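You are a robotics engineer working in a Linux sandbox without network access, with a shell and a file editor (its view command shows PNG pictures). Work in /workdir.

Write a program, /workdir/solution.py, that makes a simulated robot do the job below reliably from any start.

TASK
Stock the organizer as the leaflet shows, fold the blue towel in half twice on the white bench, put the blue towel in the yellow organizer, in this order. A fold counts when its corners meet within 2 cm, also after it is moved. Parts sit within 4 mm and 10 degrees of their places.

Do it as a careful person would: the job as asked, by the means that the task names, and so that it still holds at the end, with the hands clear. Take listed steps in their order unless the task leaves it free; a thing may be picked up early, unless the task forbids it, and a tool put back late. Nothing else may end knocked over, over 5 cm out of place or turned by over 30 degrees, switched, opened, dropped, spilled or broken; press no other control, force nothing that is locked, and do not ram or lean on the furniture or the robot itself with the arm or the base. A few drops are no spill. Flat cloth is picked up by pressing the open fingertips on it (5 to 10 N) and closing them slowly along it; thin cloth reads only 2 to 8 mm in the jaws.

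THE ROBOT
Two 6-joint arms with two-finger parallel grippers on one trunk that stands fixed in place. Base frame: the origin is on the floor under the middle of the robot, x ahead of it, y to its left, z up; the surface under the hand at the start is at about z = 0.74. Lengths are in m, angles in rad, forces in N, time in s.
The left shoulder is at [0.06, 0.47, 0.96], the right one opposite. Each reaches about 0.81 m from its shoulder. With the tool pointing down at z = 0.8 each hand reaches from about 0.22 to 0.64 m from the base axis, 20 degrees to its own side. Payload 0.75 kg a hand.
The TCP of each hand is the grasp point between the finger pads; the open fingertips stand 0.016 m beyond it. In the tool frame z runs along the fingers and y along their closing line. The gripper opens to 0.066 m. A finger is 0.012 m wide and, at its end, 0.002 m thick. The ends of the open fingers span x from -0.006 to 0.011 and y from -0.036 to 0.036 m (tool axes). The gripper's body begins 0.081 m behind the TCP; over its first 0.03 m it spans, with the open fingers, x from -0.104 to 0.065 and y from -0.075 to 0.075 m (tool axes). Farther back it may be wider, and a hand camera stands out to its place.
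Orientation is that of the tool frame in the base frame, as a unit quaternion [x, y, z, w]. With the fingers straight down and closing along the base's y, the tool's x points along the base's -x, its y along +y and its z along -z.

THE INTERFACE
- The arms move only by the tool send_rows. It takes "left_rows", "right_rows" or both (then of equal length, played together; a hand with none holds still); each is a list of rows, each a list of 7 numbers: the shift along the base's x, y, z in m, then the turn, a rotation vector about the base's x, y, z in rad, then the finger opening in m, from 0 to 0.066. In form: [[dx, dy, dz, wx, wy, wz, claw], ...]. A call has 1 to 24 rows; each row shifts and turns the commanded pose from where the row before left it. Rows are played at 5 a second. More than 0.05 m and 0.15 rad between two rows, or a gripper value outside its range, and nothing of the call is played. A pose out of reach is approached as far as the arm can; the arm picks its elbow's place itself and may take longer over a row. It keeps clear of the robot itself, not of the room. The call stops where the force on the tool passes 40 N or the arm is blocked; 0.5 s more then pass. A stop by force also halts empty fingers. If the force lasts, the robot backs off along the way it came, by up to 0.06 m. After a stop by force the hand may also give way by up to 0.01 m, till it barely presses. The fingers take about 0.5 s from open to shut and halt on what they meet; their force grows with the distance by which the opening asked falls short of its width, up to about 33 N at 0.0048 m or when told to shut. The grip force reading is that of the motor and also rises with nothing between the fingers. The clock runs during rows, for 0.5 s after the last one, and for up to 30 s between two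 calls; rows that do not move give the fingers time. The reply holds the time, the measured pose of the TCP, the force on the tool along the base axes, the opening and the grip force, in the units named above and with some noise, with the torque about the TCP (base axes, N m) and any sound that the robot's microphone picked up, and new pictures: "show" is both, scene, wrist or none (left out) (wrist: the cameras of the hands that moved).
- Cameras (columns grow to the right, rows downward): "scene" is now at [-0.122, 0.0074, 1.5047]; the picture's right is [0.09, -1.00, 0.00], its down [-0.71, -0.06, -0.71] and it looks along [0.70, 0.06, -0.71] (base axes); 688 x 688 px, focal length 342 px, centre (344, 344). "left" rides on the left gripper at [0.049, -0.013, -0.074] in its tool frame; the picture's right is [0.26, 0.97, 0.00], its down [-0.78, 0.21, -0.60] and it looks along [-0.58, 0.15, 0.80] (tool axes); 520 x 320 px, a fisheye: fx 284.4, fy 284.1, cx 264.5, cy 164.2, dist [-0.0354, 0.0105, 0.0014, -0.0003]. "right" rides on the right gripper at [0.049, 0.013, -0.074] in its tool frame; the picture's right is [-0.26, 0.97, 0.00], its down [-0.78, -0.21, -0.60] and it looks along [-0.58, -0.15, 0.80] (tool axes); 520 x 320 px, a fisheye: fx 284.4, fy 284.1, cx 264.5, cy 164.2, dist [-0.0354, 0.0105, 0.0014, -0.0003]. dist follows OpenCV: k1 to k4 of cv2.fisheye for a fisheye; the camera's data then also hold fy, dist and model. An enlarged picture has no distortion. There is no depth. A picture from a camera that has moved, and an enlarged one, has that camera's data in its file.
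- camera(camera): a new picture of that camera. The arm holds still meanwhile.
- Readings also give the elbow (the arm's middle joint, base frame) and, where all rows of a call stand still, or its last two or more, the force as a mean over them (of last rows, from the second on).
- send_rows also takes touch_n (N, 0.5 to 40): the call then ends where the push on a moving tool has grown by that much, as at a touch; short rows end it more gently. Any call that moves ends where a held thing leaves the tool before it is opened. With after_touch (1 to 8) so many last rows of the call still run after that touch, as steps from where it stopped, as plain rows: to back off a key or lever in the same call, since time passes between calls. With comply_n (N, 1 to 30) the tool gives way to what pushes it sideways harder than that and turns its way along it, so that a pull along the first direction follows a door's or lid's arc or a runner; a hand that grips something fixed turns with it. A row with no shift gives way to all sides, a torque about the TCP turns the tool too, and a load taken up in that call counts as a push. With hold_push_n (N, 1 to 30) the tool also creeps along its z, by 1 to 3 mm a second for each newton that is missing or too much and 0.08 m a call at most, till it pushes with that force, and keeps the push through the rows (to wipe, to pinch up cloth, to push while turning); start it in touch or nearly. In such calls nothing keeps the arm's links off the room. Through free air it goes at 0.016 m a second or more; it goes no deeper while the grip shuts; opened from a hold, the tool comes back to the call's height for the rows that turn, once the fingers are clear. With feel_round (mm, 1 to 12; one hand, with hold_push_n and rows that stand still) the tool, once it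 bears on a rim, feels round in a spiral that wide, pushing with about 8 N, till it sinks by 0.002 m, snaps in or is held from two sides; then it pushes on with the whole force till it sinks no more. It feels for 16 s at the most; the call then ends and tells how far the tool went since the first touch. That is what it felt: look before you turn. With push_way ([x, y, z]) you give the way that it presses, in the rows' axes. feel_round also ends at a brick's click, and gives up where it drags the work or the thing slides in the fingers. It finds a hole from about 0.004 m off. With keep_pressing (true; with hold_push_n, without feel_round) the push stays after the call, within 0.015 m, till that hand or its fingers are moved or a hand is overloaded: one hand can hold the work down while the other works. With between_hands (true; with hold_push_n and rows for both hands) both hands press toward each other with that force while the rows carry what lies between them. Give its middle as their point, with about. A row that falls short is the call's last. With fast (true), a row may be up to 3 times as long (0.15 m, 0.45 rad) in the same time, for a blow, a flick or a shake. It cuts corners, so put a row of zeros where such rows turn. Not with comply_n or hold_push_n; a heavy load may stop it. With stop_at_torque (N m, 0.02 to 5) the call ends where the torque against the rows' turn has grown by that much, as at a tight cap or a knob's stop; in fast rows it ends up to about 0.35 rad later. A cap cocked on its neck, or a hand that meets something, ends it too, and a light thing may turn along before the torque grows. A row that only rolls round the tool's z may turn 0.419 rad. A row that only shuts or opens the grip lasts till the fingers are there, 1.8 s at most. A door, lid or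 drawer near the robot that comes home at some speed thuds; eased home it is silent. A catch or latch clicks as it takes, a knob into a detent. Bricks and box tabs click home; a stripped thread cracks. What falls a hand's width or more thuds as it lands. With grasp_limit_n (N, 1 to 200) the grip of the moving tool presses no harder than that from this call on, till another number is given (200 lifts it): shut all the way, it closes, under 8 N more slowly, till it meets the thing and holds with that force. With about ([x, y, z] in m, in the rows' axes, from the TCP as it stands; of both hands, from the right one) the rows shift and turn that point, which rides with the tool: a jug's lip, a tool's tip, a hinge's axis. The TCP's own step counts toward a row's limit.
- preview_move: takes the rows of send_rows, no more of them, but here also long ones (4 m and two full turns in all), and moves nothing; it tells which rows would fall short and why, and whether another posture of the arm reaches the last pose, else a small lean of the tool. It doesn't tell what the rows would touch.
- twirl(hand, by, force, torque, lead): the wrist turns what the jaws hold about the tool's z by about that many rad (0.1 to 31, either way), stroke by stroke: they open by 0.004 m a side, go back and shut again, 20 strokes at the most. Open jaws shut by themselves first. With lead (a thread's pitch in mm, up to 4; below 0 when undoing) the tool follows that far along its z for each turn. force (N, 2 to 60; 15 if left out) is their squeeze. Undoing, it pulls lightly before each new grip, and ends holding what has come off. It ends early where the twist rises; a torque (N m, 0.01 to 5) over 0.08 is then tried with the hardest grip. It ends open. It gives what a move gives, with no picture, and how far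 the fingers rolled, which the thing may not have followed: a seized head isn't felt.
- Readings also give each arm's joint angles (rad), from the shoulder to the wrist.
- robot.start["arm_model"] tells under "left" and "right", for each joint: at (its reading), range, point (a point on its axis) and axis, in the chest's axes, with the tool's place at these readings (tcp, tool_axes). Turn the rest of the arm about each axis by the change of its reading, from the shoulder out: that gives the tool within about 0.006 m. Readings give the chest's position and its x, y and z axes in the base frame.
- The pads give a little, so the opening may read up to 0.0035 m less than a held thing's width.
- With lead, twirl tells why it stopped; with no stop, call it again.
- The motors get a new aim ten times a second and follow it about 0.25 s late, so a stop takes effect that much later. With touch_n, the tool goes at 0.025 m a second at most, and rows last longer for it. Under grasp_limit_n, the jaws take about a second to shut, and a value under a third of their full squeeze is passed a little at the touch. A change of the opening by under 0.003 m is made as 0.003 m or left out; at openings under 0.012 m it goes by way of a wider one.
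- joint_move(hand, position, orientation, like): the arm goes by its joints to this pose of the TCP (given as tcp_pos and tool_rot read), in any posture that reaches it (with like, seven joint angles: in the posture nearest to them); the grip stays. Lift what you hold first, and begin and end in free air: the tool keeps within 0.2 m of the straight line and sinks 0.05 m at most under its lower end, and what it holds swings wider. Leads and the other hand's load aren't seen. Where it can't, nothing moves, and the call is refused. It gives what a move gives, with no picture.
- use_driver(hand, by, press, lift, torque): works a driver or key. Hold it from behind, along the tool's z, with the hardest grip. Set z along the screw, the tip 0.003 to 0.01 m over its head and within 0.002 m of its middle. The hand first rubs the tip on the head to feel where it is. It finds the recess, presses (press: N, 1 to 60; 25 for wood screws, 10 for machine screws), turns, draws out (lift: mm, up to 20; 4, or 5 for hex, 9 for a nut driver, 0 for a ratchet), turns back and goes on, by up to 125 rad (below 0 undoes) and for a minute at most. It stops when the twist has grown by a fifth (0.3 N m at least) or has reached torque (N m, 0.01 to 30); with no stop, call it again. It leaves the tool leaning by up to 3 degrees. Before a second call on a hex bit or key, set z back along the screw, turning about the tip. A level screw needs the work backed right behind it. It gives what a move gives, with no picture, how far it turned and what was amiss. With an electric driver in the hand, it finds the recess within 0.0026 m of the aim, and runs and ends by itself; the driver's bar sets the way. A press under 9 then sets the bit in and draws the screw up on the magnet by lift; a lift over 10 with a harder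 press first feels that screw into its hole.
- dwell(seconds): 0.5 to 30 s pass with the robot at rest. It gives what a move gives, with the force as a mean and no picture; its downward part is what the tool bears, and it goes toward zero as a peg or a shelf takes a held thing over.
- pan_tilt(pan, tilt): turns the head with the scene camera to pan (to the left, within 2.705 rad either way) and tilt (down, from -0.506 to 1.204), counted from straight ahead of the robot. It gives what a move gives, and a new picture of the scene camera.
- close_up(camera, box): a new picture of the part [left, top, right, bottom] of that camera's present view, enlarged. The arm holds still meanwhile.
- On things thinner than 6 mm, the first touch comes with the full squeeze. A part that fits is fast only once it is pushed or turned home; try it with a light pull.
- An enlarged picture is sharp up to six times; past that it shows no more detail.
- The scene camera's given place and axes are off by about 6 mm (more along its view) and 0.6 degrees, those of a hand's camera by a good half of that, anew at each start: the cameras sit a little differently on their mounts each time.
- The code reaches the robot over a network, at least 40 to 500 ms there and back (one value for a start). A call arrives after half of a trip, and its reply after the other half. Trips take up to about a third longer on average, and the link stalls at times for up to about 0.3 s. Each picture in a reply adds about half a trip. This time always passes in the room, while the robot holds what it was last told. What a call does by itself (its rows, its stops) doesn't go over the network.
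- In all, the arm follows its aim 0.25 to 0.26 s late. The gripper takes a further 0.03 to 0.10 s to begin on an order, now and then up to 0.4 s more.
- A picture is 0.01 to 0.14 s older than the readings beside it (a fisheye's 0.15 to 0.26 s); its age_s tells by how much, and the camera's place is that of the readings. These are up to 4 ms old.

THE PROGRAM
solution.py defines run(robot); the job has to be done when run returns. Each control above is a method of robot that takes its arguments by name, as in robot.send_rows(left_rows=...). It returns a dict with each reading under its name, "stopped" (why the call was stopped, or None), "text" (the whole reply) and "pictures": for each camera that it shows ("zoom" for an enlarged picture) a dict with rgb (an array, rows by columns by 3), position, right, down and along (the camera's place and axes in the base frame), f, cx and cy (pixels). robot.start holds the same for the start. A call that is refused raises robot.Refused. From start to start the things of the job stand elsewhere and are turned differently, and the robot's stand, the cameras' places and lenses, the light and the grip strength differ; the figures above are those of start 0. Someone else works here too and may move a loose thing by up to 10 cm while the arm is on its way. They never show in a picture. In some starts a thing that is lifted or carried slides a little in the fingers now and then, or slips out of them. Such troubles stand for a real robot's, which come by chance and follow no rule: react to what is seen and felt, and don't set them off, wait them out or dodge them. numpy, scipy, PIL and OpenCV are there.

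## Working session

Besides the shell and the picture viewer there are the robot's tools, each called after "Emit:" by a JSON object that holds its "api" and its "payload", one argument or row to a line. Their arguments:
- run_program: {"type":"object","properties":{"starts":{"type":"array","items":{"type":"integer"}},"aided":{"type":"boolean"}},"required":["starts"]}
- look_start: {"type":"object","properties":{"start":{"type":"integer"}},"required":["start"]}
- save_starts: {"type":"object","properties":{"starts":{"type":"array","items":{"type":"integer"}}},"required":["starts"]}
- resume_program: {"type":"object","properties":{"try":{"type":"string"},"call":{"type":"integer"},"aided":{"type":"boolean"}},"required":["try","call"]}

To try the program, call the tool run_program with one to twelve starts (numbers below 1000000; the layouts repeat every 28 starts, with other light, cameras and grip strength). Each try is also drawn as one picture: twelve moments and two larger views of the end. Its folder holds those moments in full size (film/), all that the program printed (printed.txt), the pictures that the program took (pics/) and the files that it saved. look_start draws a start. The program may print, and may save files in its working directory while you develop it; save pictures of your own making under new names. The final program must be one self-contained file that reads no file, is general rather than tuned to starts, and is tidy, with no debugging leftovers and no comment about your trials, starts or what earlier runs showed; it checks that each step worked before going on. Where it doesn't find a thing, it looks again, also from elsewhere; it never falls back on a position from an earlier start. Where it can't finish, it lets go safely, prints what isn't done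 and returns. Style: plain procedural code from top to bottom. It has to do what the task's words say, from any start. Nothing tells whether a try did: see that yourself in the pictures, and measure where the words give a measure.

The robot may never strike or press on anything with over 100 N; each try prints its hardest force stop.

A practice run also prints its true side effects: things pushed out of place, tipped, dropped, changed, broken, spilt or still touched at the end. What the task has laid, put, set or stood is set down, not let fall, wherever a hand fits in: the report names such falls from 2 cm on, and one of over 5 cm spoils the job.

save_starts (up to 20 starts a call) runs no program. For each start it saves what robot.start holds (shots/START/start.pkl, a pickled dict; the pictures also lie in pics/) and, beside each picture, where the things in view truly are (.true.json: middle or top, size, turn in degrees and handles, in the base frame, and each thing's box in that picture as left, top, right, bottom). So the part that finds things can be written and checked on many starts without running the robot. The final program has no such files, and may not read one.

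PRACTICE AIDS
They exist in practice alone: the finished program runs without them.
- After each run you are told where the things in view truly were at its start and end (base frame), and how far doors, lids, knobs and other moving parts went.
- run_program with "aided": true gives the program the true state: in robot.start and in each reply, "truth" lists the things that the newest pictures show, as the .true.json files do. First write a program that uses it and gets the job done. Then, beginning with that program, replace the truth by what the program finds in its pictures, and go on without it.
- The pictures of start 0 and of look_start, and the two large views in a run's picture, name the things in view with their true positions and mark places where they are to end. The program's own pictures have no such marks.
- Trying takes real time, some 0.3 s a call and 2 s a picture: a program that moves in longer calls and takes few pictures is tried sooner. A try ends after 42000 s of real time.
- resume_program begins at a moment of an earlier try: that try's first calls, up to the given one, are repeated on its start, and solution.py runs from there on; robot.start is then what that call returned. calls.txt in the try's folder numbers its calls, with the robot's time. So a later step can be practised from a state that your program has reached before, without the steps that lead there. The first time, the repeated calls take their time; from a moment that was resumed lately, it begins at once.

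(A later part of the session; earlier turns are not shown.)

```bash
cd /workdir; grep -n INSET dev/old_p6_082.py | head -2; sed -n '/^def fold_towel/,$p' dev/old_p6_082.py | diff - <(sed -n '/^def fold_towel/,$p' dev/p6_fold.py); for s in 4 8 9 13; do echo == $s; grep -E "closed|rubbed|down|FOLD|middle|snap|SNAP" runs/085_start$s/log.txt | grep -B3 -A1 "closed.*left.*right" | cut -c1-200 | head -24; done
```

```text
5:INSET = {'left': 0.024, 'right': 0.016}      # how far from its sides the towel's end is held
107:    grips = {hand: curling(hand, corner['point'] - SIDE[hand] * INSET[hand] * along, ahead, SIDE[hand], 0.036, 0.054, leans[hand])
3c3
<     state, failed = {'drags': [], 'tries': 0, 'pulls': 0, 'way': 1}, False
---
>     state, failed = {'drags': [], 'tries': 0, 'pulls': 0}, 0
7,9c7,9
<         flat = flat_half(outline, state['way'] < 0)
<         if flat is None or middle_grips(flat[0]) is None or failed:
<             failed = False
---
>         flat = flat_half(outline)
>         if flat is None or middle_grips(flat[0], 1) is None or failed > 1:
>             failed = 0
13,14c13,14
<         if not fold_first(robot, *flat):
<             failed = True
---
>         if not fold_across(robot, *flat[:2], 1):
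>             failed += 1
16,17c16,17
<         state.update(tries=0, way=1)
<         half = lies_as(look_at_towel(robot), [0.5, 1], 1.3)
---
>         state.update(tries=0)
>         half = lies_as(look_at_towel(robot), [0.5, 1], 1.5)
19,23c19,21
<         if half is not None: inspect(robot, half[0][3], -np.pi / 4, 'F1l', ['left']); inspect(robot, half[0][0], np.pi / 4, 'F1r', ['right'])  #dev
<         if half is not None and pair_gap() > 0.021: continue  #dev
<         corner = half and fold_again(robot, half[0], flat[2])
<         if corner is not None:
<             quarter = lies_as(look_at_towel(robot), [0.5, 0.5])
---
>         if half is not None and pair_gap() > 0.028: continue  #dev
>         if half is not None and fold_again(robot, half[0], flat[2], flat[1] / 2):
>             quarter = lies_as(look_at_towel(robot), [0.5, 0.5], 1.3)
25,29c23
<             inspect(robot, corner[:2], corner[2] - 3 * np.pi / 4, 'F2', ['left'], True)  #dev
<             iron(robot, corner)
<             quarter = lies_as(look_at_towel(robot), [0.5, 0.5])
<             snap('F2i'); log('IRONED', spread4(), true_gaps(), quarter is not None); corner_dumps(robot, 'F2ic')
<             inspect(robot, corner[:2], corner[2] - 3 * np.pi / 4, 'F2i', ['left'], True)  #dev
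---
>             if np.ptp(tc(), axis=0).max() < 0.06: inspect(robot, tc().mean(0)[:2], -np.pi / 4, 'F2', ['left'], True)  #dev
92c86
<     TOWEL.update(middle=tray, loose=entry - 3 * np.pi / 4)
---
>     TOWEL.update(middle=tray, loose=entry + 3 * np.pi / 4)
101,102c95,96
<     """Puts the folded towel, whose last crease faces the robot, in the tray. Tells whether it lies within the walls."""
<     front, outline = np.pi, look_at_towel(robot)
---
>     """Puts the folded towel, whose last crease faces ahead, in the tray. Tells whether it lies within the walls."""
>     front, outline = 0, look_at_towel(robot)
116c110
<                 TOWEL['loose'] = front - 3 * np.pi / 4
---
>                 TOWEL['loose'] = front + 3 * np.pi / 4
== 4
158     closed ('left', 0.002, 'c2[1,0,3]')
197     down ([2, -2, 0], [2, -8, 0]) ([3, 4, 0], [12, -6, -4])
204     rubbed ([433, 318, 743], 0.0, array([ 5.5, -2.6, 16.9])) ([450, 32, 743], 0.0024, array([-10. , -12.8,  17.8]))
206     closed ('left', 0.0, 'c3[-123,17,-3]') ('right', 0.0024, 'c0[-124,-28,-2]')
222     down ([1, 0, -2], [3, -5, 1])
--
246     closed ('left', 0.0023, 'c3[-1,-2,-2]')
287     down ([3, -1, 0], [-2, -16, -9]) ([0, 2, -1], [9, -4, 0])
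297     rubbed ([458, 339, 743], 0.0054, array([ 2.8, -0.6, 17.4])) ([444, 50, 742], 0.0024, array([ 2.8,  2. , 16.4]))
300     closed ('left', 0.0026, 'c2[-120,23,-3]') ('right', 0.0024, 'c1[-125,-16,-1]')
300    middle 1 [0, -18, 4] [2, 21, 3] [0.0, 0.54] [290] [329]
--
370     rubbed ([406, 127, 744], 0.0033, array([-1. ,  3. , 27.4]))
377     rubbed ([414, 126, 746], 0.0524, array([13. , -6.3, 18.7]))
386     rubbed ([412, 122, 744], 0.0038, array([-0.1,  2.1, 20.4]))
388     closed ('left', 0.0037, 'c2[118,60,-3]') ('right', 0.002, 'c3[127,116,-16]')
388    middle 2 [11, -36, 5] [11, 33, 17] [0.26, 0.64] [82] [149]
== 8
120     closed ('left', 0.0021, 'c3[31,-3,0]')
159     down ([2, -1, -2], [0, -8, 2]) ([1, 1, -2], [5, -6, -2])
167     rubbed ([471, 271, 740], 0.0, array([ 0. ,  0.7, 17. ])) ([449, 24, 741], 0.0065, array([ 6.3,  6.2, 16.8]))
170     closed ('left', 0.0, 'c3[123,-26,2]') ('right', 0.0026, 'c2[115,-55,2]')
191     down ([1, -1, -2], [-1, -5, -3]) ([0, 1, -2], [8, -3, 0])
200     rubbed ([495, 265, 741], 0.0081, array([ 2.6, -1. , 17.6])) ([444, 27, 741], 0.0065, array([-5.8, -4.6, 16.5]))
203     closed ('left', 0.0023, 'c3[89,-21,2]') ('right', 0.0026, 'c2[132,-57,2]')
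203    middle 1 [-2, -18, 1] [6, 21, 1] [0.0, 0.38] [245] [284]
--
230     down ([1, -1, -3], [-3, -3, -3]) ([1, 1, -3], [6, -6, 1])
252     down ([1, -2, -2], [-2, -5, -5]) ([0, 1, -1], [12, -7, 0])
261     rubbed ([389, 141, 741], 0.0086, array([-1.3, -1.3, 29.1])) ([389, 29, 741], 0.0068, array([-9. , -8.4, 30.9]))
263     closed ('left', 0.0062, 'c2[-119,22,0]') ('right', 0.0036, 'c2[-122,133,-1]')
263    middle 2 [4, -30, 1] [7, 25, 2] [0.16, 0.72] [111] [166]
== 9
96     closed ('left', 0.0023, 'c2[15,0,4]')
137     down ([1, -2, -1], [-6, -5, -4]) ([4, 2, -1], [9, -13, -5])
146     rubbed ([502, 266, 741], 0.0, array([-2.8,  0.1, 16.3])) ([531, -16, 742], 0.0066, array([-4.1, -2.6, 16.9]))
148     closed ('left', 0.0, 'c3[-125,14,-1]') ('right', 0.0062, 'c1[54,-19,9]')
165     down ([1, -1, -1], [1, -6, 2]) ([0, 2, -1], [12, -11, 5])
174     rubbed ([504, 266, 741], 0.0, array([-8.2,  3.4, 17.5])) ([533, -15, 742], 0.0056, array([ 0.2,  1.1, 15.9]))
177     closed ('left', 0.0, 'c3[-121,11,-1]') ('right', 0.0021, 'c1[50,-23,10]')
193     down ([0, 1, 0], [9, -6, 0])
--
283     closed ('left', 0.0017, 'c2[-1,-1,5]')
325     down ([4, -2, -1], [-1, -9, 1]) ([1, 3, -1], [7, -3, -5])
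334     rubbed ([504, 281, 741], 0.0, array([-5.6,  1.6, 16.5])) ([507, -1, 741], 0.0064, array([ 1.6,  2.2, 17.6]))
337     closed ('left', 0.0, 'c3[-115,22,-1]') ('right', 0.0055, 'c0[-124,-25,0]')
355     down ([1, -1, -1], [-1, -7, -1]) ([1, 2, -1], [14, -7, 2])
359     rubbed ([503, 281, 742], 0.0086, array([-5.4,  1.9, 14.5])) ([510, -1, 741], 0.0022, array([ 0.7,  0.7, 16.3]))
361     closed ('left', 0.0023, 'c2[102,34,1]') ('right', 0.0022, 'c0[-124,-27,1]')
361    middle 1 [-4, -18, 3] [3, 23, 2] [0.0, 0.64] [283] [324]
== 13
119     closed ('left', 0.0019, 'c1[2,-14,12]')
164     down ([2, -1, -2], [-1, -6, -3]) ([1, 2, -1], [7, -4, 1])
170     rubbed ([545, 290, 741], 0.0, array([ 2.2, -1.1, 16.7])) ([515, 1, 742], 0.0026, array([ 2.3,  1.3, 17.3]))
172     closed ('left', 0.0, 'c0[-117,40,0]') ('right', 0.0026, 'c2[105,-57,-2]')
196     down ([0, -1, -2], [0, -10, -1]) ([4, 1, 0], [19, -14, -11])
206     rubbed ([569, 282, 741], 0.0, array([-2. ,  1.4, 16. ])) ([519, -3, 742], 0.0062, array([-4.3, -3.4, 16.4]))
209     closed ('left', 0.0, 'c0[-116,44,0]') ('right', 0.0022, 'c2[96,-64,-2]')
231     down ([1, 2, 0], [10, -4, 0])
--
252     closed ('left', 0.0019, 'c0[-4,0,5]')
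295     down ([2, -1, -2], [-2, -7, 2]) ([2, 2, 0], [8, -12, 1])
301     rubbed ([498, 279, 741], 0.0, array([-2.3,  0.9, 15.4])) ([503, -14, 742], 0.0, array([-6.5, -3.2, 16.5]))
303     closed ('left', 0.0, 'c1[-103,-4,0]') ('right', 0.0, 'c2[-111,-23,-2]')
321     down ([1, 0, -2], [2, -9, -3]) ([2, 3, 0], [6, -4, 1])
331     rubbed ([515, 279, 741], 0.0, array([-2.3,  0.8, 15.9])) ([511, -16, 742], 0.0026, array([-12.9,  -7.4,  16.7]))
334     closed ('left', 0.0, 'c1[-101,3,0]') ('right', 0.0026, 'c2[-122,-18,-1]')
356     down ([1, 0, -1], [8, -6, -7])
--
505     closed ('left', 0.0022, 'c1[0,7,2]')
552     down ([-1, 0, -2], [3, -2, -3]) ([2, 1, 0], [15, -9, -3])
557     rubbed ([530, 318, 741], 0.0026, array([ 4.5, -1.4, 16.5])) ([497, 29, 742], 0.0026, array([ 6.6,  5.7, 16.9]))
560     closed ('left', 0.0026, 'c1[108,-11,9]') ('right', 0.0026, 'c3[-124,-8,2]')
560    middle 1 [-8, -15, 1] [7, 21, 2] [0.0, 0.62] [293] [331]
```

```bash
cd /workdir; for r in 081 082; do for d in runs/${r}_start*; do if grep -q "over " $d/log.txt; then echo == $d; grep -E "FOLD1|TURNED| over |insets|far end|corner |FOLD2|IRONED|PUT|IN " $d/log.txt | awk '/FOLD1/{f=$0; next} {if(f){print f; f=""} print}' | cut -c1-170; grep -A6 " over " $d/log.txt | grep closed | cut -c1-150; fi; done; done
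```

```text
== runs/081_start1
430 FOLD1 0-1[-7,6,15] 3-2[-2,-7,0] True
453   TURNED 0-1[6,6,17] 3-2[-7,2,1] True
459    over left ([-2, 1], 'c1[0,-6,-1]')
459    over right ([7, 20], 'c1[5,117,-1]')
468    far end [526, 174, 17] 38.4 c3[-2,2,0]
473    corner ([1, -3], 'c2[3,3,-1]')
486 FOLD2 MAX 35 1-0[-22,-9,21] 3-0[-18,18,0] 0-2[11,-17,1] 1-2[-11,-26,22] 3-2[-7,1,1] 1-3[-4,-27,21] False
466     closed ('left', 0.0027, 'c1[0,3,-1]') ('right', 0.0046, 'c1[4,80,3]')
== runs/081_start2
335 FOLD1 3-0[0,9,12] 2-1[-3,3,3] True
356   TURNED 3-0[9,0,12] 2-1[2,2,3] True
361    over left ([2, -7], 'c0[-3,-1,-1]')
361    over right ([5, 6], 'c0[-3,152,-1]')
370    far end [485, 182, -52] 32.4 c2[-6,-1,8]
374    corner ([-2, -5], 'c1[-6,1,5]')
387 FOLD2 MAX 25 0-1[19,-10,12] 2-1[2,1,1] 3-1[22,-9,9] 0-2[17,-11,11] 3-2[20,-10,8] 0-3[-3,-1,3] True
408   TURNED 0-1[7,19,12] 2-1[-2,1,1] 3-1[6,22,9] 0-2[9,18,11] 3-2[8,21,8] 0-3[1,-3,3] (array([0.5455, 0.0195]), 0.1816449761390686, 0.15312090516090393, np.float64(0.069
431 PUT 0-1[6,10,9] 2-1[-1,1,2] 3-1[10,20,8] 0-2[7,9,7] 3-2[11,19,6] 0-3[-4,-10,1] (array([ 0.5561, -0.2257]), 0.1728334277868271, 0.15900880098342896, np.float64(0.10144
431 IN True MAX 23
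368     closed ('left', 0.0034, 'c0[-3,15,0]') ('right', 0.0035, 'c0[-4,118,3]')
== runs/081_start23
365 FOLD1 1-0[-4,-9,8] 2-3[-7,-9,6] True
386   TURNED 1-0[-7,1,8] 2-3[-7,7,4] True
391    over left ([0, -2], 'c3[4,-7,11]')
391    over right ([16, 14], 'c3[1,119,11]')
408   TURNED 1-0[-7,2,8] 2-3[-25,14,1] False
516 FOLD1 1-0[-6,-1,7] 2-3[-13,0,5] True
536   TURNED 1-0[-2,6,7] 2-3[-1,12,6] True
543    over left ([1, 7], 'c2[-2,-2,12]')
543    over right ([5, 16], 'c3[8,114,6]')
551    far end [519, 156, -86] 34.4 c0[-2,-6,-1]
555    corner ([-3, -3], 'c0[0,-3,-1]')
567 FOLD2 MAX 34 1-0[-3,5,6] 2-0[19,1,0] 3-0[14,-25,10] 3-1[17,-30,4] 1-2[-22,4,6] 3-2[-5,-26,10] True
587   TURNED 1-0[-6,-3,4] 2-0[-3,18,0] 3-0[17,10,9] 3-1[23,13,5] 1-2[-3,-21,4] 3-2[20,-8,9] (array([0.4753, 0.0036]), 0.17422613501548767, 0.15780997276306152, np.float64
608 PUT 1-0[-3,-4,2] 2-0[-4,6,2] 3-0[11,-6,6] 2-1[-1,10,0] 3-1[14,-2,4] 3-2[15,-12,4] (array([ 0.4827, -0.2026]), 0.17088446021080017, 0.1571377068758011, np.float64(1.82
608 IN True MAX 19
398     closed ('left', 0.0025, 'c3[5,10,-2]') ('right', 0.0, 'c3[6,90,-1]')
549     closed ('left', 0.004, 'c3[-1,6,10]') ('right', 0.0031, 'c3[5,88,8]')
== runs/081_start6
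566 FOLD1 0-1[0,3,5] 3-2[8,19,13] True
588   TURNED 0-1[3,0,2] 3-2[18,-10,14] True
595    over left ([-1, 3], 'c2[1,-3,-1]')
595    over right ([4, 11], 'c3[33,121,13]')
606    far end [528, 199, 4] 44.0 c1[0,-1,2]
611    corner ([3, -3], 'c1[-4,2,2]')
625 FOLD2 MAX 32 2-0[-13,-4,19] 0-1[2,0,2] 2-1[-11,-4,21] 0-3[-7,16,3] 1-3[-9,16,1] 2-3[-20,12,22] True
648   TURNED 2-0[2,-12,19] 0-1[0,2,2] 2-1[2,-10,21] 0-3[-19,-3,3] 1-3[-19,-5,1] 2-3[-17,-15,22] (array([0.5249, 0.0403]), 0.17427289485931396, 0.15659493207931519, np.flo
664   TURNED 2-0[6,-9,19] 0-1[-1,2,2] 2-1[5,-7,21] 3-1[18,8,0] 0-3[-19,-6,2] 2-3[-13,-15,21] (array([0.5124, 0.0602]), 0.17443563044071198, 0.15799587965011597, np.float6
695 PUT 2-0[2,-12,11] 0-1[-2,1,2] 2-1[0,-11,13] 0-3[-12,-10,4] 1-3[-10,-11,2] 2-3[-10,-22,15] (array([ 0.5637, -0.1505]), 0.17601005733013153, 0.15864381194114685, np.flo
695 IN True MAX 28
603     closed ('left', 0.004, 'c2[1,17,-5]') ('right', 0.0107, 'c3[18,71,27]')
== runs/082_start2
1036 FOLD1 0-1[-2,-4,2] 3-2[2,-12,2] True
1065   TURNED 0-1[-3,2,2] 3-2[-10,-4,2] True
1070    over ([2, -7], 'c1[0,2,3]')
1078    insets [26, 119] [18]
1080    far end [526, 157, -52] 41.0 c2[-2,0,-1]
1086    corner ([-2, -2], 'c2[0,1,-1]')
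1088    corner ([0, 0], 'c2[1,1,-1]')
1100 FOLD2 MAX 142 0-2[-11,-3,21] 3-2[-10,-4,1] 0-3[-1,1,20] True
1078     closed ('left', 0.0099, 'c1[-4,7,12]') ('right', 0.0034, 'c1[-4,97,13]')
== runs/082_start3
537 FOLD1 1-0[-7,3,0] 2-3[-6,4,9] True
565   TURNED 0-1[-5,-8,2] 2-3[7,1,8] True
583   TURNED 0-1[-5,-8,2] 2-3[7,1,8] True
602   TURNED 0-1[-6,-8,2] 2-3[7,1,7] True
607    over ([8, -6], 'c0[-6,-1,5]')
613    insets [28, 119] [14]
615    far end [514, 180, 26] 41.2 c3[-6,-1,-1]
620    corner ([6, -4], 'c2[-4,4,6]')
622    corner ([-1, -1], 'c2[-3,5,7]')
633 FOLD2 MAX 28 0-1[-2,-2,5] 2-1[-19,13,4] 3-1[-26,12,0] 0-2[17,-15,1] 0-3[24,-14,5] 2-3[7,1,4] True
659 IRONED MAX 28 2-0[-17,14,1] 0-1[-2,-3,2] 2-1[-19,11,3] 3-1[-26,11,0] 0-3[24,-14,2] 2-3[7,0,3] True
698   TURNED 2-0[-14,-17,2] 0-1[2,-2,2] 2-1[-12,-19,4] 3-1[-12,-26,0] 0-3[14,24,2] 2-3[0,7,4] (array([0.5138, 0.0196]), 0.17369095981121063, 0.16197757422924042, np.float
721 PUT 0-1[0,1,3] 2-1[-9,-7,1] 0-2[9,8,2] 0-3[7,13,6] 1-3[7,12,3] 2-3[-2,5,4] (array([ 0.5031, -0.2345]), 0.17550215125083923, 0.15542449057102203, np.float64(1.65010401
721 IN True MAX 15
613     closed ('left', 0.0045, 'c0[-17,19,-2]') ('right', 0.003, 'c0[-16,106,2]')
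== runs/082_start8
160 FOLD1 3-0[-4,-7,3] 2-1[-3,-1,1] True
190   TURNED 3-0[-7,3,3] 2-1[-1,2,1] True
195    over ([7, -3], 'c1[0,-1,-1]')
202    insets [25, 140] [25]
204    far end [473, 184, -21] 37.9 c0[0,-1,1]
210    corner ([-1, -2], 'c0[0,2,1]')
212    corner ([0, 0], 'c0[0,1,1]')
224 FOLD2 MAX 89 1-0[-52,-15,20] 2-0[34,3,1] 3-0[-4,2,1] 3-2[-38,-1,0] 1-3[-48,-17,19] False
251 IRONED MAX 40 1-0[-2,-7,20] 2-0[33,0,0] 3-0[-5,1,1] 1-2[-35,-7,20] 3-2[-38,1,1] 1-3[3,-8,19] True
291   TURNED 1-0[5,-2,20] 2-0[-2,34,0] 3-0[-2,-5,1] 1-2[7,-36,20] 3-2[0,-39,1] 1-3[7,3,19] (array([0.5229, 0.0106]), 0.16892895102500916, 0.16890941560268402, np.float64(
316 PUT 1-0[7,-14,20] 2-0[2,36,0] 3-0[-1,-2,1] 1-2[5,-50,20] 3-2[-3,-38,1] 1-3[8,-12,19] (array([ 0.5307, -0.2247]), 0.18301273882389069, 0.1711963415145874, np.float64(1
316 IN True MAX 54
202     closed ('left', 0.0029, 'c1[0,18,11]') ('right', 0.0034, 'c1[9,129,15]')
== runs/082_start9
226 FOLD1 1-0[-6,0,2] 2-3[-6,2,4] True
258   TURNED 1-0[0,6,1] 2-3[3,3,3] True
263    over ([-2, 2], 'c0[-3,-2,-1]')
271    insets [25, 125] [23]
274    far end [526, 133, -52] 41.3 c2[-2,2,2]
280    corner ([1, -2], 'c3[-4,1,-1]')
283    corner ([0, 0], 'c3[-4,1,-1]')
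296 FOLD2 MAX 47 1-0[40,-8,16] 0-2[-47,-4,5] 1-2[-7,-12,21] 0-3[-45,-1,7] 1-3[-5,-9,23] 2-3[2,3,2] False
323 IRONED MAX 47 1-0[41,-12,16] 0-2[-47,0,5] 1-2[-6,-12,21] 0-3[-45,3,7] 1-3[-4,-9,23] 2-3[2,3,2] False
271     closed ('left', 0.0082, 'c0[-7,17,-3]') ('right', 0.0032, 'c0[6,114,-2]')
```

```bash
cd /workdir; ls dev/; cat dev/e36.py | head -70; ls runs | tail -30 | tr '\n' ' '; cat dev/x_resume.py dev/x_par.py
```

```text
an1.py
an2.py
an3.py
an4.py
an5.py
an6.py
an7.py
an8.py
b.sh
base.py
c1.py
c2.py
c3.py
c4.py
c5.py
cal0.py
cal1.py
chain.py
chain2.py
chain3.py
cloth.py
copt.py
crop.py
cz.py
e1.py
e10.py
e11.py
e12.py
e13.py
e14.py
e15.py
e16.py
e17.py
e18.py
e19.py
e2.py
e20.py
e21.py
e22.py
e23.py
e24.py
e25.py
e27.py
e28.py
e29.py
e3.py
e30.py
e31.py
e32.py
e33.py
e34.py
e35.py
e36.py
e37.py
e38.py
e39.py
e4.py
e40.py
e5.py
e6.py
e7.py
e8.py
e9.py
f1v.py
fac.py
g2.py
gr.py
jit.py
js.py
js2.py
kin0.py
kv.py
lib.py
mm.py
mock.py
mont.py
motion.py
mv.py
old
old_p5_026.py
old_p5_054.py
old_p5_073.py
old_p5_080.py
old_p5_081.py
old_p5_082.py
old_p6_045.py
old_p6_048.py
old_p6_052.py
old_p6_053.py
old_p6_054.py
old_p6_073.py
old_p6_080.py
old_p6_081.py
old_p6_082.py
p1_core.py
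p2_see.py
p3_stock.py
p4_slide.py
p5_towel.py
p6_fold.py
pm.py
queue.json
r1.py
r2.py
s1.py
sc.py
seq.py
sheet0.py
show.py
sp.py
t1.py
t12.py
t14.py
t18.py
t22.py
t24.py
t25.py
t26.py
t27.py
t_push.py
tl.py
tops.py
tv.py
two.sh
tx1.py
tx2.py
tx3.py
v1.py
v10.py
v11.py
v2.py
v3.py
v30.py
v4.py
v5.py
v6.py
v7.py
v8.py
v9.py
wv.py
x_dev.py
x_par.py
x_resume.py
x_towel.py
y_grips.py
y_hem.py
y_nip2.py
y_scoop.py

def across(hand, point, ahead, lean, opening):
    yaw = bearing(ahead) - SIDE[hand] * np.pi / 2
    pose = level_tips(hand, at(point, CLOTH + 0.001), yaw, lean, 0.95)
    return {hand: {'pose': pose, 'yaw': yaw, 'lean': np.arcsin(pose[1][:2, 2] @ heading(yaw)), 'opening': opening, 'drift': (0, 0)}}
def fold_mid2(robot, outline, way):
    pair = near_corners(outline); _, length, breadth, angle = box_of(outline); ahead = heading(wrap(2 * angle) / 2); length -= 0.002
    along = np.array([-ahead[1], ahead[0]])
    for hand, camera in hover(robot, pair_grips(pair, 2)).items():
        seen = corner_in(camera, pair[hand]); log('   over', hand, seen is not None and (mm(seen - pair[hand]['point']), nearest_true(at(seen, CLOTH))))
        if seen is not None: pair[hand]['point'] = seen
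    right = across('right', pair['right']['point'] + length / 2 * ahead + PAR.get('ri', 0.014) * along, ahead, PAR.get('rl', 0.72), PAR.get('ro', 0.04))
    left = across('left', pair['left']['point'] + length / 2 * ahead - PAR.get('li', 0.016) * along, ahead, PAR.get('ll', 0.2), PAR.get('lo', 0.066))
    log('gap', mm(hands_gap(left['left']['pose'], right['right']['pose'])), mm(length), mm(breadth), mm(tc()))
    hover(robot, {**left, **right})
    if not close_on_cloth(robot, right, PAR.get('push', 10), 0.006): return False
    peek(robot, 'r0', ['left'])
    raise_tips(robot, ['right'], PAR.get('rz', 0.035))
    peek(robot, 'r1', list(ARM))
    if not close_on_cloth(robot, left, PAR.get('lp', 6), 0.008): return False
    peek(robot, 'closed', list(ARM))
    width = breadth - 0.03 + PAR.get('dw', 0.006); log('span', mm(tips('left') - tips('right')))
    y = (tips('left') + tips('right'))[1] / 2; x = fold_corner()[0] + 0.055 if way > 0 else fold_corner()[0] + 0.13
    lead_edge(robot, [((tips('left')[0] + x) / 2, length / 2 - 0.04), (x, length / 2 + 0.022)], width, y, 0.03)
    lead_edge(robot, [(x, length / 2 + 0.022)], width, y, 0.3)
    note(robot.dwell(seconds=2)); peek(robot, 'hang', list(ARM), at_=np.array([x, y, 0.83]), half=0.18); log('tips', mm(tips('left')), mm(tips('right')))
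    swing(robot, np.array([[0.12, 0, 0], [0.08, 0, -0.07], [0.02, 0, -0.14], [-0.01, 0, -0.16]]) * [way, 1, length / 0.333])
    peek(robot, 'landed', list(ARM), at_=np.array([x + 0.05 * way, y, 0.76]), half=0.18); log('tips', mm(tips('left')), mm(tips('right')))
    lead_edge(robot, [(x - 0.025 * way, 0.012), (x - 0.05 * way, 0.008)], width, y, 0.015)
    shift = at([-0.012 * way, 0], 0.004)
    send(robot, {hand: [(share * shift, DOWN) for share in (0, 0.2, 0.6, 1, 1)] for hand in ARM}, {hand: [0.012, 0.035, 0.05, 0.05] for hand in ARM})
    leave_cloth(robot, list(ARM)); TOWEL['middle'] = np.array([x + 0.05 * way, y])
    return True
def run(robot):
    v = VAR[0] = pop(); resumed(robot, '066_start0/top00.pkl'); log('VARIANT', v); PAR.update(eval('dict(%s)' % v.split(':')[1]))
    for h in ARM: ARM[h]['camera'] = mounted(hand_view(robot, h), tcp(h))
    if fold_mid2(robot, look_at_towel(robot), PAR.get('way', 1)):
        outline = show(robot, 'F2'); from_above(robot, outline, "F2")
082_start4 082_start6 082_start7 082_start8 082_start9 083_start1 084_start0 084_start1 084_start13 084_start2 084_start21 084_start23 084_start3 084_start4 084_start6 084_start7 084_start8 084_start9 085_start0 085_start1 085_start13 085_start2 085_start21 085_start23 085_start3 085_start4 085_start6 085_start7 085_start8 085_start9 
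def resumed(robot, dumpfile):
    note(robot.start); note(robot.dwell(seconds=0.5))
    A,S,V=pickle.load(open('/workdir/cache/cal%d.pkl'%start_no(),'rb')); SCENE.update(S)
    for h in ARM: ARM[h]['error']=A[h]['error']; ARM[h]['fingers']=A[h]['fingers']; ARM[h]['grip']=min(ARM[h]['width'],OPEN)
    SCENE['picture']=note(robot.camera(camera='scene'))['pictures']['scene']
    D=pickle.load(open('/workdir/runs/'+dumpfile,'rb')); TOP.update(D['top']); ORGANIZER.update(D['org']); LEAFLET.update(D['leaf'])
    WHITE.update(scene=white_of(SCENE['bench']), left=white_of(V['left']), right=white_of(V['right']))
    OFFS.append((D['tc'][0]-np.array(D['truth']['own_corners'])[0])[:2]); TOWEL['middle']=D['tc'].mean(0)[:2]
def peek(robot, tag, hands=(), half=0.2, at_=None):
    p = np.mean([tcp(h)[0] for h in hands], 0) - [0, 0, 0.03] if at_ is None else at_
    dump(scene_zoom(robot, p, half), tag + '_s')
    for h in hands: dump(hand_view(robot, h), tag + '_' + h[0])
    log('  ', tag, mm(tc()) if 'blue towel' in TRUTH else '', [ARM[h]['width'] for h in hands], true_gaps())
def tell(robot, corner, tag, hands):
    def rel(p): return str(mm((p[:2] - corner[:2]) @ rot_z(corner[2])[:2, :2]) + mm(p[2] - BENCH)).replace(' ', '')
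    dump(scene_zoom(robot, on_organizer((-0.06, -0.07), CLOTH + 0.02, corner), 0.17), tag + '_s')
    for h in hands: dump(hand_view(robot, h), tag + '_' + h[0])
    log('      ' + tag, *[rel(tips(h)) for h in ARM if 'tip' in ARM[h]], '|', *[rel(p) for p in (tc() if 'blue towel' in TRUTH else [])])
def spread4():
    if 'blue towel' not in TRUTH: return ''
    T = tc(); return 'MAX %d' % (1e3 * norm(T[:, None] - T).max())
def from_above(robot, outline, tag, hand='left'):
    middle = at(box_of(outline)[0], CLOTH); yaw = bearing(middle - SHOULDER[hand]); axes = tool(yaw, -0.3)
    mount = ARM[hand]['camera']; position = middle + [0, 0, 0.27] - 0.08 * at(heading(yaw), 0) - axes @ mount['pos']
    while not reaches(hand, position, axes) and position[0] > 0.2:
        position = position - 0.01 * at(heading(yaw), 0); axes = rot(-0.035 * at(heading(yaw + np.pi / 2), 0)) @ axes
    move(robot, hand, position, axes, 0.048, grip=OPEN); dump(hand_view(robot, hand), tag + '_above')
def look_away(robot): robot.pan_tilt(pan=0.0, tilt=-0.5)
def corner_dumps(robot, tag):
    if 'blue towel' not in TRUTH: return
    T = tc(); done = []
    for p in T[np.argsort(T[:, 2])]:
        if any(norm(p - q) < 0.1 for q in done): continue
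        done.append(p); dump(scene_zoom(robot, at(p[:2] + 0.02 * unit(TOWEL['middle'] - p[:2]), CLOTH), 0.065), tag)
def pair_gap():
    T = tc(); D = norm(T[:, None] - T) + np.eye(4); return D.min(1).max()
def inspect(robot, point, inward, tag, hands, side=False):
    for hand in hands:
        mount = ARM[hand]['camera']; P = at(point + 0.012 * heading(inward), CLOTH + 0.004); out = bearing(P - SHOULDER[hand]); opts = []
        for yaw in out + np.arange(-2.2, 2.21, 0.2):
            for lean in np.arange(-0.3, 0.71, 0.1):
                axes = tool(yaw, lean); pos = P - axes @ (mount['pos'] + 0.155 * rays(mount, np.array([264., 85])))
                if reaches(hand, pos, axes, 0.57) and pos[2] > BENCH + 0.06: opts.append((0.3 * abs(wrap(yaw - inward)) + abs(lean + 0.1), pos, axes))
        if not opts: continue
        _, pos, axes = min(opts, key=lambda o: o[0])
        move_through(robot, hand, [(at(pos, 0.9), axes), (pos, axes)], 0.048, grip=OPEN); dump(hand_view(robot, hand), tag + '_top')
        for k, (yaw, lean) in enumerate(((inward + 0.5, 0.85), (inward, 0.5)) if side else ()):
            axes = tool(yaw, lean); pos = at(point - 0.03 * heading(yaw), BENCH + 0.04)
            if reaches(hand, pos, axes): move(robot, hand, pos, axes, 0.048); dump(hand_view(robot, hand), tag + '_low%d' % k)
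            else: log('   no low view', k)
        return

VAR = ['']; PAR = {}
def pop():
    Q = json.load(open('/workdir/dev/queue.json'))
    if 'mock' not in os.getcwd(): json.dump(Q[1:], open('/workdir/dev/queue.json', 'w'))
    return Q[int(os.environ.get('V', 0))]
def show(robot, tag):
    outline = look_at_towel(robot); snap(tag); log(tag, spread4(), true_gaps(), box_of(outline)); return outline
```

```bash
cd /workdir; ls -d runs/07[0-3]*; for d in runs/072*; do echo == $d; grep -E "VARIANT|closed|F2|r1" $d/log.txt | cut -c1-220; ls $d | tr '\n' ' '; done; cat dev/g2.py; cat dev/mm.py
```

```text
runs/070_start0
runs/071_start0
runs/072_start0
runs/073_start0
== runs/072_start0
215 VARIANT a:way=1
235     closed ('right', 0.0085, 'c1[-131,129,-1]')
238    r1 [591, 170, 743, 313, 180, 742, 307, 176, 741, 589, 172, 741] [0.066, 0.0018] 1-2[6,4,1] 0-3[2,-2,2]
248     closed ('left', 0.01, 'c0[103,26,-2]')
248    closed [558, 198, 742, 330, 191, 742, 319, 183, 741, 569, 186, 742] [0.01, 0.0018] 3-0[11,-12,0] 1-2[11,8,1]
268 TOP 0 F2 0.34 [400, 204, 741, 387, 164, 741, 356, -28, 741, 401, 76, 741]
268 F2 MAX 236 1-0[-13,-40,0] (array([0.3667, 0.071 ]), 0.260952353477478, 0.16979347169399261, np.float64(2.001064155938178))
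calls.txt film film.png log.txt pics printed.txt solution.py top00.pkl top00.png w000_r0_s.pkl w001_r0_l.pkl w002_r1_s.pkl w003_r1_l.pkl w004_r1_r.pkl w005_closed_s.pkl w006_closed_l.pkl w007_closed_r.pkl w008_hang_s.pkl w009_hang_l.pkl w010_hang_r.pkl w011_landed_s.pkl w012_landed_l.pkl w013_landed_r.pkl w014_F2_above.pkl # g2.py RUN... : per F2 pinch, length of each layer's open edge before/after the pinch
import sys,re,glob,numpy as np
for run in sys.argv[1:]:
  for f in sorted(glob.glob(f'/workdir/runs/{run}_start*/log.txt')):
    L=open(f).read().split('\n'); par=[l for l in L if 'PAR' in l][:1]; before=None
    for i,l in enumerate(L):
        if ' TOP ' in l and 'turned' in l: before=np.array(eval(l[l.index('['):])).reshape(4,3)
        if 'middle 2' in l:
            P=np.array(eval(re.search(r'\[.*?\]',[m for m in L[i:] if 'pinched' in m][0]).group())).reshape(4,3)
            near=sorted(np.argsort(before[:,0])[:2],key=lambda k:before[k,2]); far=[k for k in range(4) if k not in near]
            far=[[k for k in far if (k-n)%2][0] for n in near]
            out=['%s %d>%d'%(nm,np.linalg.norm(before[a]-before[b]),np.linalg.norm(P[a]-P[b])) for nm,a,b in zip(('low','top'),near,far)]
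            w=[m for m in L[:i] if 'closed' in m][-1]; F=[m for m in L[i:] if 'FOLD2' in m][:1]
            print(f.split('/')[3],re.findall(r"2': ([\d.]+)",par[0]) if par else '',*out,re.findall(r"', (0\.\d+)",w),F and F[0].split()[3])
# mm.py RUN cols size pattern... : montage of raw dumps, e.g. 0:hang_s 4:half:1
import sys,glob,pickle,cv2,numpy as np
sys.path.insert(0,'/workdir/dev')
exec(open('/workdir/dev/p1_core.py').read())
run,cols,size=sys.argv[1],int(sys.argv[2]),int(sys.argv[3]); ims=[]
for spec in sys.argv[4:]:
    s,tag,*k=spec.split(':'); F=sorted(glob.glob(f'/workdir/runs/{run}_start{s}/w*_{tag}.pkl')) if not tag.isdigit() else [f'/workdir/runs/{run}_start{s}/top{int(tag):02d}.pkl']
    for i,f in enumerate(F):
        if k and str(i) not in k[0].split(','): continue
        D=pickle.load(open(f,'rb')); c=D['cam']; im=c['rgb'][...,::-1].copy(); sc=size/max(im.shape[:2])
        im=cv2.resize(im,None,fx=sc,fy=sc,interpolation=cv2.INTER_AREA)
        if D.get('tc') is not None:
            for j,p in enumerate(D['tc']):
                u=tuple(int(v) for v in project(c,p)*sc); cv2.circle(im,u,2,(0,0,255),1); cv2.putText(im,str(j),(u[0]+3,u[1]),0,0.4,(0,0,255),1)
        cv2.putText(im,f'{s} {tag} {i}',(3,14),0,0.5,(0,255,0),1); ims.append(im)
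H=max(i.shape[0] for i in ims); ims=[cv2.copyMakeBorder(i,0,H-i.shape[0],0,size-i.shape[1],0) for i in ims]
ims+=[ims[0]*0]*(-len(ims)%cols)
cv2.imwrite('/workdir/view/a.png',np.vstack([np.hstack(ims[i:i+cols]) for i in range(0,len(ims),cols)]))
```

```bash
cd /workdir; for r in 084 085; do for d in runs/${r}_start*; do if grep -q "middle 2" $d/log.txt; then echo == $d $(grep PAR $d/log.txt | cut -c1-90); grep -E -A12 "TURNED" $d/log.txt | grep -E "TURNED|closed|middle 2|FOLD2|span|pinched" | cut -c1-200;  grep FOLD2 $d/log.txt | cut -c1-200; fi; done; done
```

```text
== runs/084_start0 7 PAR {'open1': 0.05, 'push1': 13, 'push2': 17}
208   TURNED 2-1[-2,-7,0] 0-3[17,10,9] True
229     closed ('left', 0.005, 'c1[-94,38,-1]') ('right', 0.0035, 'c3[112,117,7]')
229    middle 2 [8, -32, 2] [16, 34, 3] [0.18, 0.72] [98] [165]
231    pinched [555, 176, 759, 334, 185, 741, 305, 173, 741, 539, 166, 750] [0.005, 0.0035] 2-1[-29,-12,0] 0-3[16,10,9]
277   TURNED 1-0[-12,1,6] 2-0[-25,12,2] 3-0[-12,14,0] 1-2[13,-11,4] 1-3[0,-13,6] 2-3[-13,-2,2] (array([0.5247, 0.0018]), 0.1756027489900589, 0.15870384871959686, np.float64(0.2616177935023197))
288     closed ('right', 0.004, 'c1[35,151,0]')
251 FOLD2 MAX 26 1-0[-3,-11,6] 2-0[-16,-21,2] 3-0[-17,-8,0] 1-2[13,10,4] 1-3[14,-3,6] 2-3[1,-13,2] True
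== runs/084_start13 7 PAR {'open1': 0.066, 'push1': 15, 'push2': 17}
236   TURNED 2-1[-20,-20,0] 0-3[12,-3,3] True
251     closed ('left', 0.0126, 'c1[-110,38,0]') ('right', 0.0043, 'c2[-112,130,-2]')
251    middle 2 [-3, -30, 2] [9, 25, 3] [0.42, 0.72] [105] [161]
254    pinched [654, 111, 748, 416, 130, 742, 401, 117, 741, 648, 110, 745] [0.0126, 0.0043] 1-2[15,13,1] 0-3[6,1,3]
274 FOLD2 MAX 93 1-0[16,-3,2] 2-3[-1,-10,7] False
274 FOLD2 MAX 93 1-0[16,-3,2] 2-3[-1,-10,7] False
== runs/084_start2 7 PAR {'open1': 0.05, 'push1': 13, 'push2': 22}
187   TURNED 1-2[-2,5,1] 0-3[-2,-1,1] True
205     closed ('left', 0.0071, 'c3[-127,14,-1]') ('right', 0.0034, 'c0[-128,112,-2]')
205    middle 2 [9, -34, 2] [10, 29, 4] [0.18, 0.72] [101] [165]
208    pinched [302, 158, 742, 556, 182, 742, 557, 180, 741, 303, 162, 741] [0.0071, 0.0034] 1-2[-1,2,1] 0-3[-1,-4,1]
226 FOLD2 MAX 29 0-1[-14,-19,3] 2-1[-6,-3,1] 3-1[-14,-26,2] 0-2[-8,-16,2] 3-2[-8,-23,1] 0-3[0,7,1] False
409   TURNED 1-0[3,3,2] 2-3[2,4,1] True
428     closed ('left', 0.0028, 'c1[133,17,0]') ('right', 0.0029, 'c1[144,74,-2]')
428    middle 2 [20, -45, 2] [19, 43, 4] [0.3, 0.72] [58] [145]
430    pinched [634, 121, 741, 602, 137, 742, 343, 177, 742, 338, 174, 741] [0.0028, 0.0029] 1-0[-32,16,1] 2-3[5,3,1]
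226 FOLD2 MAX 29 0-1[-14,-19,3] 2-1[-6,-3,1] 3-1[-14,-26,2] 0-2[-8,-16,2] 3-2[-8,-23,1] 0-3[0,7,1] False
454 FOLD2 MAX 141 1-2[45,-3,1] False
== runs/084_start21 6 PAR {'open1': 0.05, 'push1': 13, 'push2': 22}
411   TURNED 0-1[2,5,3] 3-2[-2,0,2] True
439     closed ('left', 0.0021, 'c0[-135,38,0]') ('right', 0.0045, 'c3[152,92,-2]')
439    middle 2 [10, -36, 4] [13, 28, 4] [0.38, 0.84] [85] [150]
441    pinched [408, 130, 744, 407, 125, 741, 708, 91, 741, 692, 98, 742] [0.0021, 0.0045] 0-1[1,5,3] 3-2[-16,7,1]
459 FOLD2 MAX 115 3-0[-3,-37,0] 2-1[7,-44,6] 3-1[40,29,6] False
459 FOLD2 MAX 115 3-0[-3,-37,0] 2-1[7,-44,6] 3-1[40,29,6] False
== runs/084_start4 7 PAR {'open1': 0.05, 'push1': 13, 'push2': 17}
333   TURNED 1-0[5,7,1] 2-3[4,3,4] True
354     closed ('left', 0.0033, 'c3[134,19,-3]') ('right', 0.0046, 'c1[-120,108,-1]')
354    middle 2 [10, -34, 4] [16, 41, 3] [0.3, 0.72] [71] [146]
357    pinched [311, 166, 741, 322, 173, 742, 597, 156, 743, 595, 153, 741] [0.0033, 0.0046] 1-0[11,7,1] 2-3[2,3,2]
378 FOLD2 MAX 83 0-1[-28,-13,1] 3-1[37,23,12] 1-2[-41,-34,1] 3-2[-4,-11,13] False
== runs/084_start7 6 PAR {'open1': 0.05, 'push1': 13, 'push2': 22}
281   TURNED 1-2[-7,4,2] 0-3[-6,6,1] True
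300     closed ('left', 0.0057, 'c3[-111,42,-2]') ('right', 0.0037, 'c3[-96,149,-1]')
300    middle 2 [4, -34, 3] [8, 27, 2] [0.16, 0.7] [108] [170]
302    pinched [347, 184, 742, 599, 151, 743, 615, 145, 741, 352, 178, 741] [0.0055, 0.0037] 1-2[-16,6,2] 0-3[-5,6,1]
320 FOLD2 MAX 23 0-1[-18,-13,3] 2-1[-23,-5,0] 3-1[-15,-17,2] 0-2[5,-8,3] 3-2[8,-12,2] 0-3[-3,4,1] True
346   TURNED 0-1[-18,18,3] 2-1[-10,22,0] 3-1[-20,13,2] 0-2[-8,-4,3] 3-2[-10,-9,2] 0-3[2,5,1] (array([0.5531, 0.065 ]), 0.1770830601453781, 0.15686847269535065, np.float64(0.23194789862715356))
356     closed ('right', 0.004, 'c1[64,117,-6]')
320 FOLD2 MAX 23 0-1[-18,-13,3] 2-1[-23,-5,0] 3-1[-15,-17,2] 0-2[5,-8,3] 3-2[8,-12,2] 0-3[-3,4,1] True
== runs/084_start9 7 PAR {'open1': 0.05, 'push1': 13, 'push2': 17}
198   TURNED 0-1[1,2,4] 3-2[-3,0,3] True
221     closed ('left', 0.0086, 'c0[-128,47,0]') ('right', 0.0038, 'c0[-111,136,1]')
221    middle 2 [2, -29, 3] [8, 25, 2] [0.6, 0.64] [90] [145]
223    pinched [415, 139, 744, 410, 137, 741, 699, 90, 741, 694, 90, 743] [0.0082, 0.0038] 0-1[5,2,3] 3-2[-5,0,2]
244 FOLD2 MAX 29 0-1[17,18,2] 2-1[3,26,0] 0-2[14,-8,2] 0-3[2,-7,5] 1-3[-15,-25,3] 2-3[-12,1,3] False
244 FOLD2 MAX 29 0-1[17,18,2] 2-1[3,26,0] 0-2[14,-8,2] 0-3[2,-7,5] 1-3[-15,-25,3] 2-3[-12,1,3] False
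== runs/085_start0 7 PAR {'open1': 0.05, 'push1': 13, 'open2': 0.05, 'push2': 17}
200   TURNED 1-2[1,5,7] 0-3[1,1,2] True
270 FOLD2 MAX 141 1-0[-6,-8,1] 2-3[-2,5,19] False
== runs/085_start2 7 PAR {'open1': 0.05, 'push1': 13, 'open2': 0.05, 'push2': 23}
188   TURNED 1-2[-3,4,1] 0-3[-2,1,1] True
209     closed ('left', 0.0021, 'c3[-126,6,-1]') ('right', 0.0057, 'c1[116,139,-2]')
209    middle 2 [-1, -23, 2] [11, 30, 4] [0.16, 0.72] [113] [165]
211    pinched [257, 152, 743, 513, 173, 742, 538, 164, 743, 259, 152, 741] [0.0021, 0.0057] 2-1[25,-9,1] 0-3[-2,0,2]
213     span [144] [132] 0.0021
509   TURNED 1-0[1,3,2] 2-3[1,7,3] True
530     closed ('left', 0.0062, 'c3[-145,20,5]') ('right', 0.0032, 'c3[-139,106,4]')
530    middle 2 [6, -31, 3] [11, 27, 4] [0.26, 0.72] [85] [144]
533    pinched [580, 127, 741, 577, 130, 742, 280, 140, 751, 282, 136, 748] [0.0062, 0.0032] 1-0[-3,3,1] 2-3[-2,4,3]
535     span [110] [111] 0.0062
578   TURNED 2-0[0,1,11] 3-0[-5,2,9] 0-1[-10,8,2] 2-1[-10,9,13] 3-1[-15,10,11] 2-3[5,-1,2] (array([0.5285, 0.0169]), 0.17275451123714447, 0.1589360535144806, np.float64(1.7473440165827585))
589     closed ('right', 0.0038, 'c1[46,145,-6]')
229 FOLD2 MAX 110 1-0[2,-7,0] 2-0[8,-59,0] 2-1[6,-52,0] False
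552 FOLD2 MAX 21 2-0[-2,0,11] 3-0[-3,-4,9] 0-1[-10,-9,2] 2-1[-12,-9,13] 3-1[-13,-13,11] 2-3[1,4,2] True
== runs/085_start23 7 PAR {'open1': 0.05, 'push1': 13, 'open2': 0.058, 'push2': 23}
362   TURNED 1-2[4,6,4] 0-3[6,1,1] True
421 FOLD2 MAX 192 1-0[-1,-5,4] False
== runs/085_start3 6 PAR {'open1': 0.05, 'push1': 13, 'open2': 0.058, 'push2': 23}
238   TURNED 0-1[4,4,5] 3-2[-4,-1,2] True
257     closed ('left', 0.0054, 'c0[-140,26,1]') ('right', 0.0028, 'c0[-140,105,2]')
257    middle 2 [6, -32, 4] [13, 31, 3] [0.26, 0.72] [79] [142]
258    pinched [279, 140, 745, 276, 136, 741, 590, 135, 741, 571, 142, 741] [0.0052, 0.0028] 0-1[3,4,4] 3-2[-19,7,0]
261     span [122] [109] 0.0023
276 FOLD2 MAX 143 2-0[-4,-20,0] 0-3[0,17,1] 2-3[-4,-3,1] False
== runs/085_start4 8 PAR {'open1': 0.05, 'push1': 13, 'open2': 0.05, 'push2': 17}
343   TURNED 1-0[6,6,4] 2-3[-2,2,2] True
438   TURNED 1-0[-1,-1,2] 3-0[-29,3,0] 0-2[5,12,3] 1-2[4,11,5] 3-2[-24,15,3] 1-3[28,-4,2] (array([0.5238, 0.0437]), 0.17228856682777405, 0.15677085518836975, np.float64(1.6647853070657592))
449     closed ('right', 0.0035, 'c2[51,131,-4]')
410 FOLD2 MAX 28 1-0[1,-1,2] 3-0[-1,-28,0] 0-2[-12,4,3] 1-2[-11,3,5] 3-2[-13,-24,3] 1-3[2,27,2] True
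== runs/085_start6 7 PAR {'open1': 0.05, 'push1': 13, 'open2': 0.058, 'push2': 17}
222   TURNED 1-2[10,13,3] 0-3[11,0,2] True
251     closed ('left', 0.0027, 'c1[-125,22,-4]') ('right', 0.0021, 'c2[-136,116,-3]')
251    middle 2 [1, -23, 6] [10, 26, 4] [0.26, 0.64] [104] [152]
254    pinched [614, 177, 743, 361, 170, 742, 353, 160, 741, 640, 157, 743] [0.0027, 0.0021] 3-0[26,-20,0] 1-2[8,10,1]
256     span [117] [119] 0.0025
538   TURNED 1-0[-1,1,2] 2-3[2,6,5] True
274 FOLD2 MAX 215 1-0[-2,-4,1] False
== runs/085_start8 7 PAR {'open1': 0.05, 'push1': 13, 'open2': 0.058, 'push2': 23}
244   TURNED 1-2[1,7,1] 0-3[-1,1,2] True
263     closed ('left', 0.0062, 'c2[-119,22,0]') ('right', 0.0036, 'c2[-122,133,-1]')
263    middle 2 [4, -30, 1] [7, 25, 2] [0.16, 0.72] [111] [166]
265    pinched [520, 173, 747, 269, 164, 743, 269, 162, 741, 543, 160, 751] [0.0021, 0.0036] 3-0[23,-13,4] 1-2[0,2,2]
268     span [134] [133] 0.0021
284 FOLD2 MAX 134 1-0[1,-1,2] 2-3[-7,-33,21] False
```

```bash
cd /workdir; python3 dev/mm.py 072 3 520 0:r0_l 0:r1_s 0:r1_l 0:r1_r 0:closed_s 0:closed_l 0:hang_s 0:hang_l 0:landed_s
```

```text
(no output)
```

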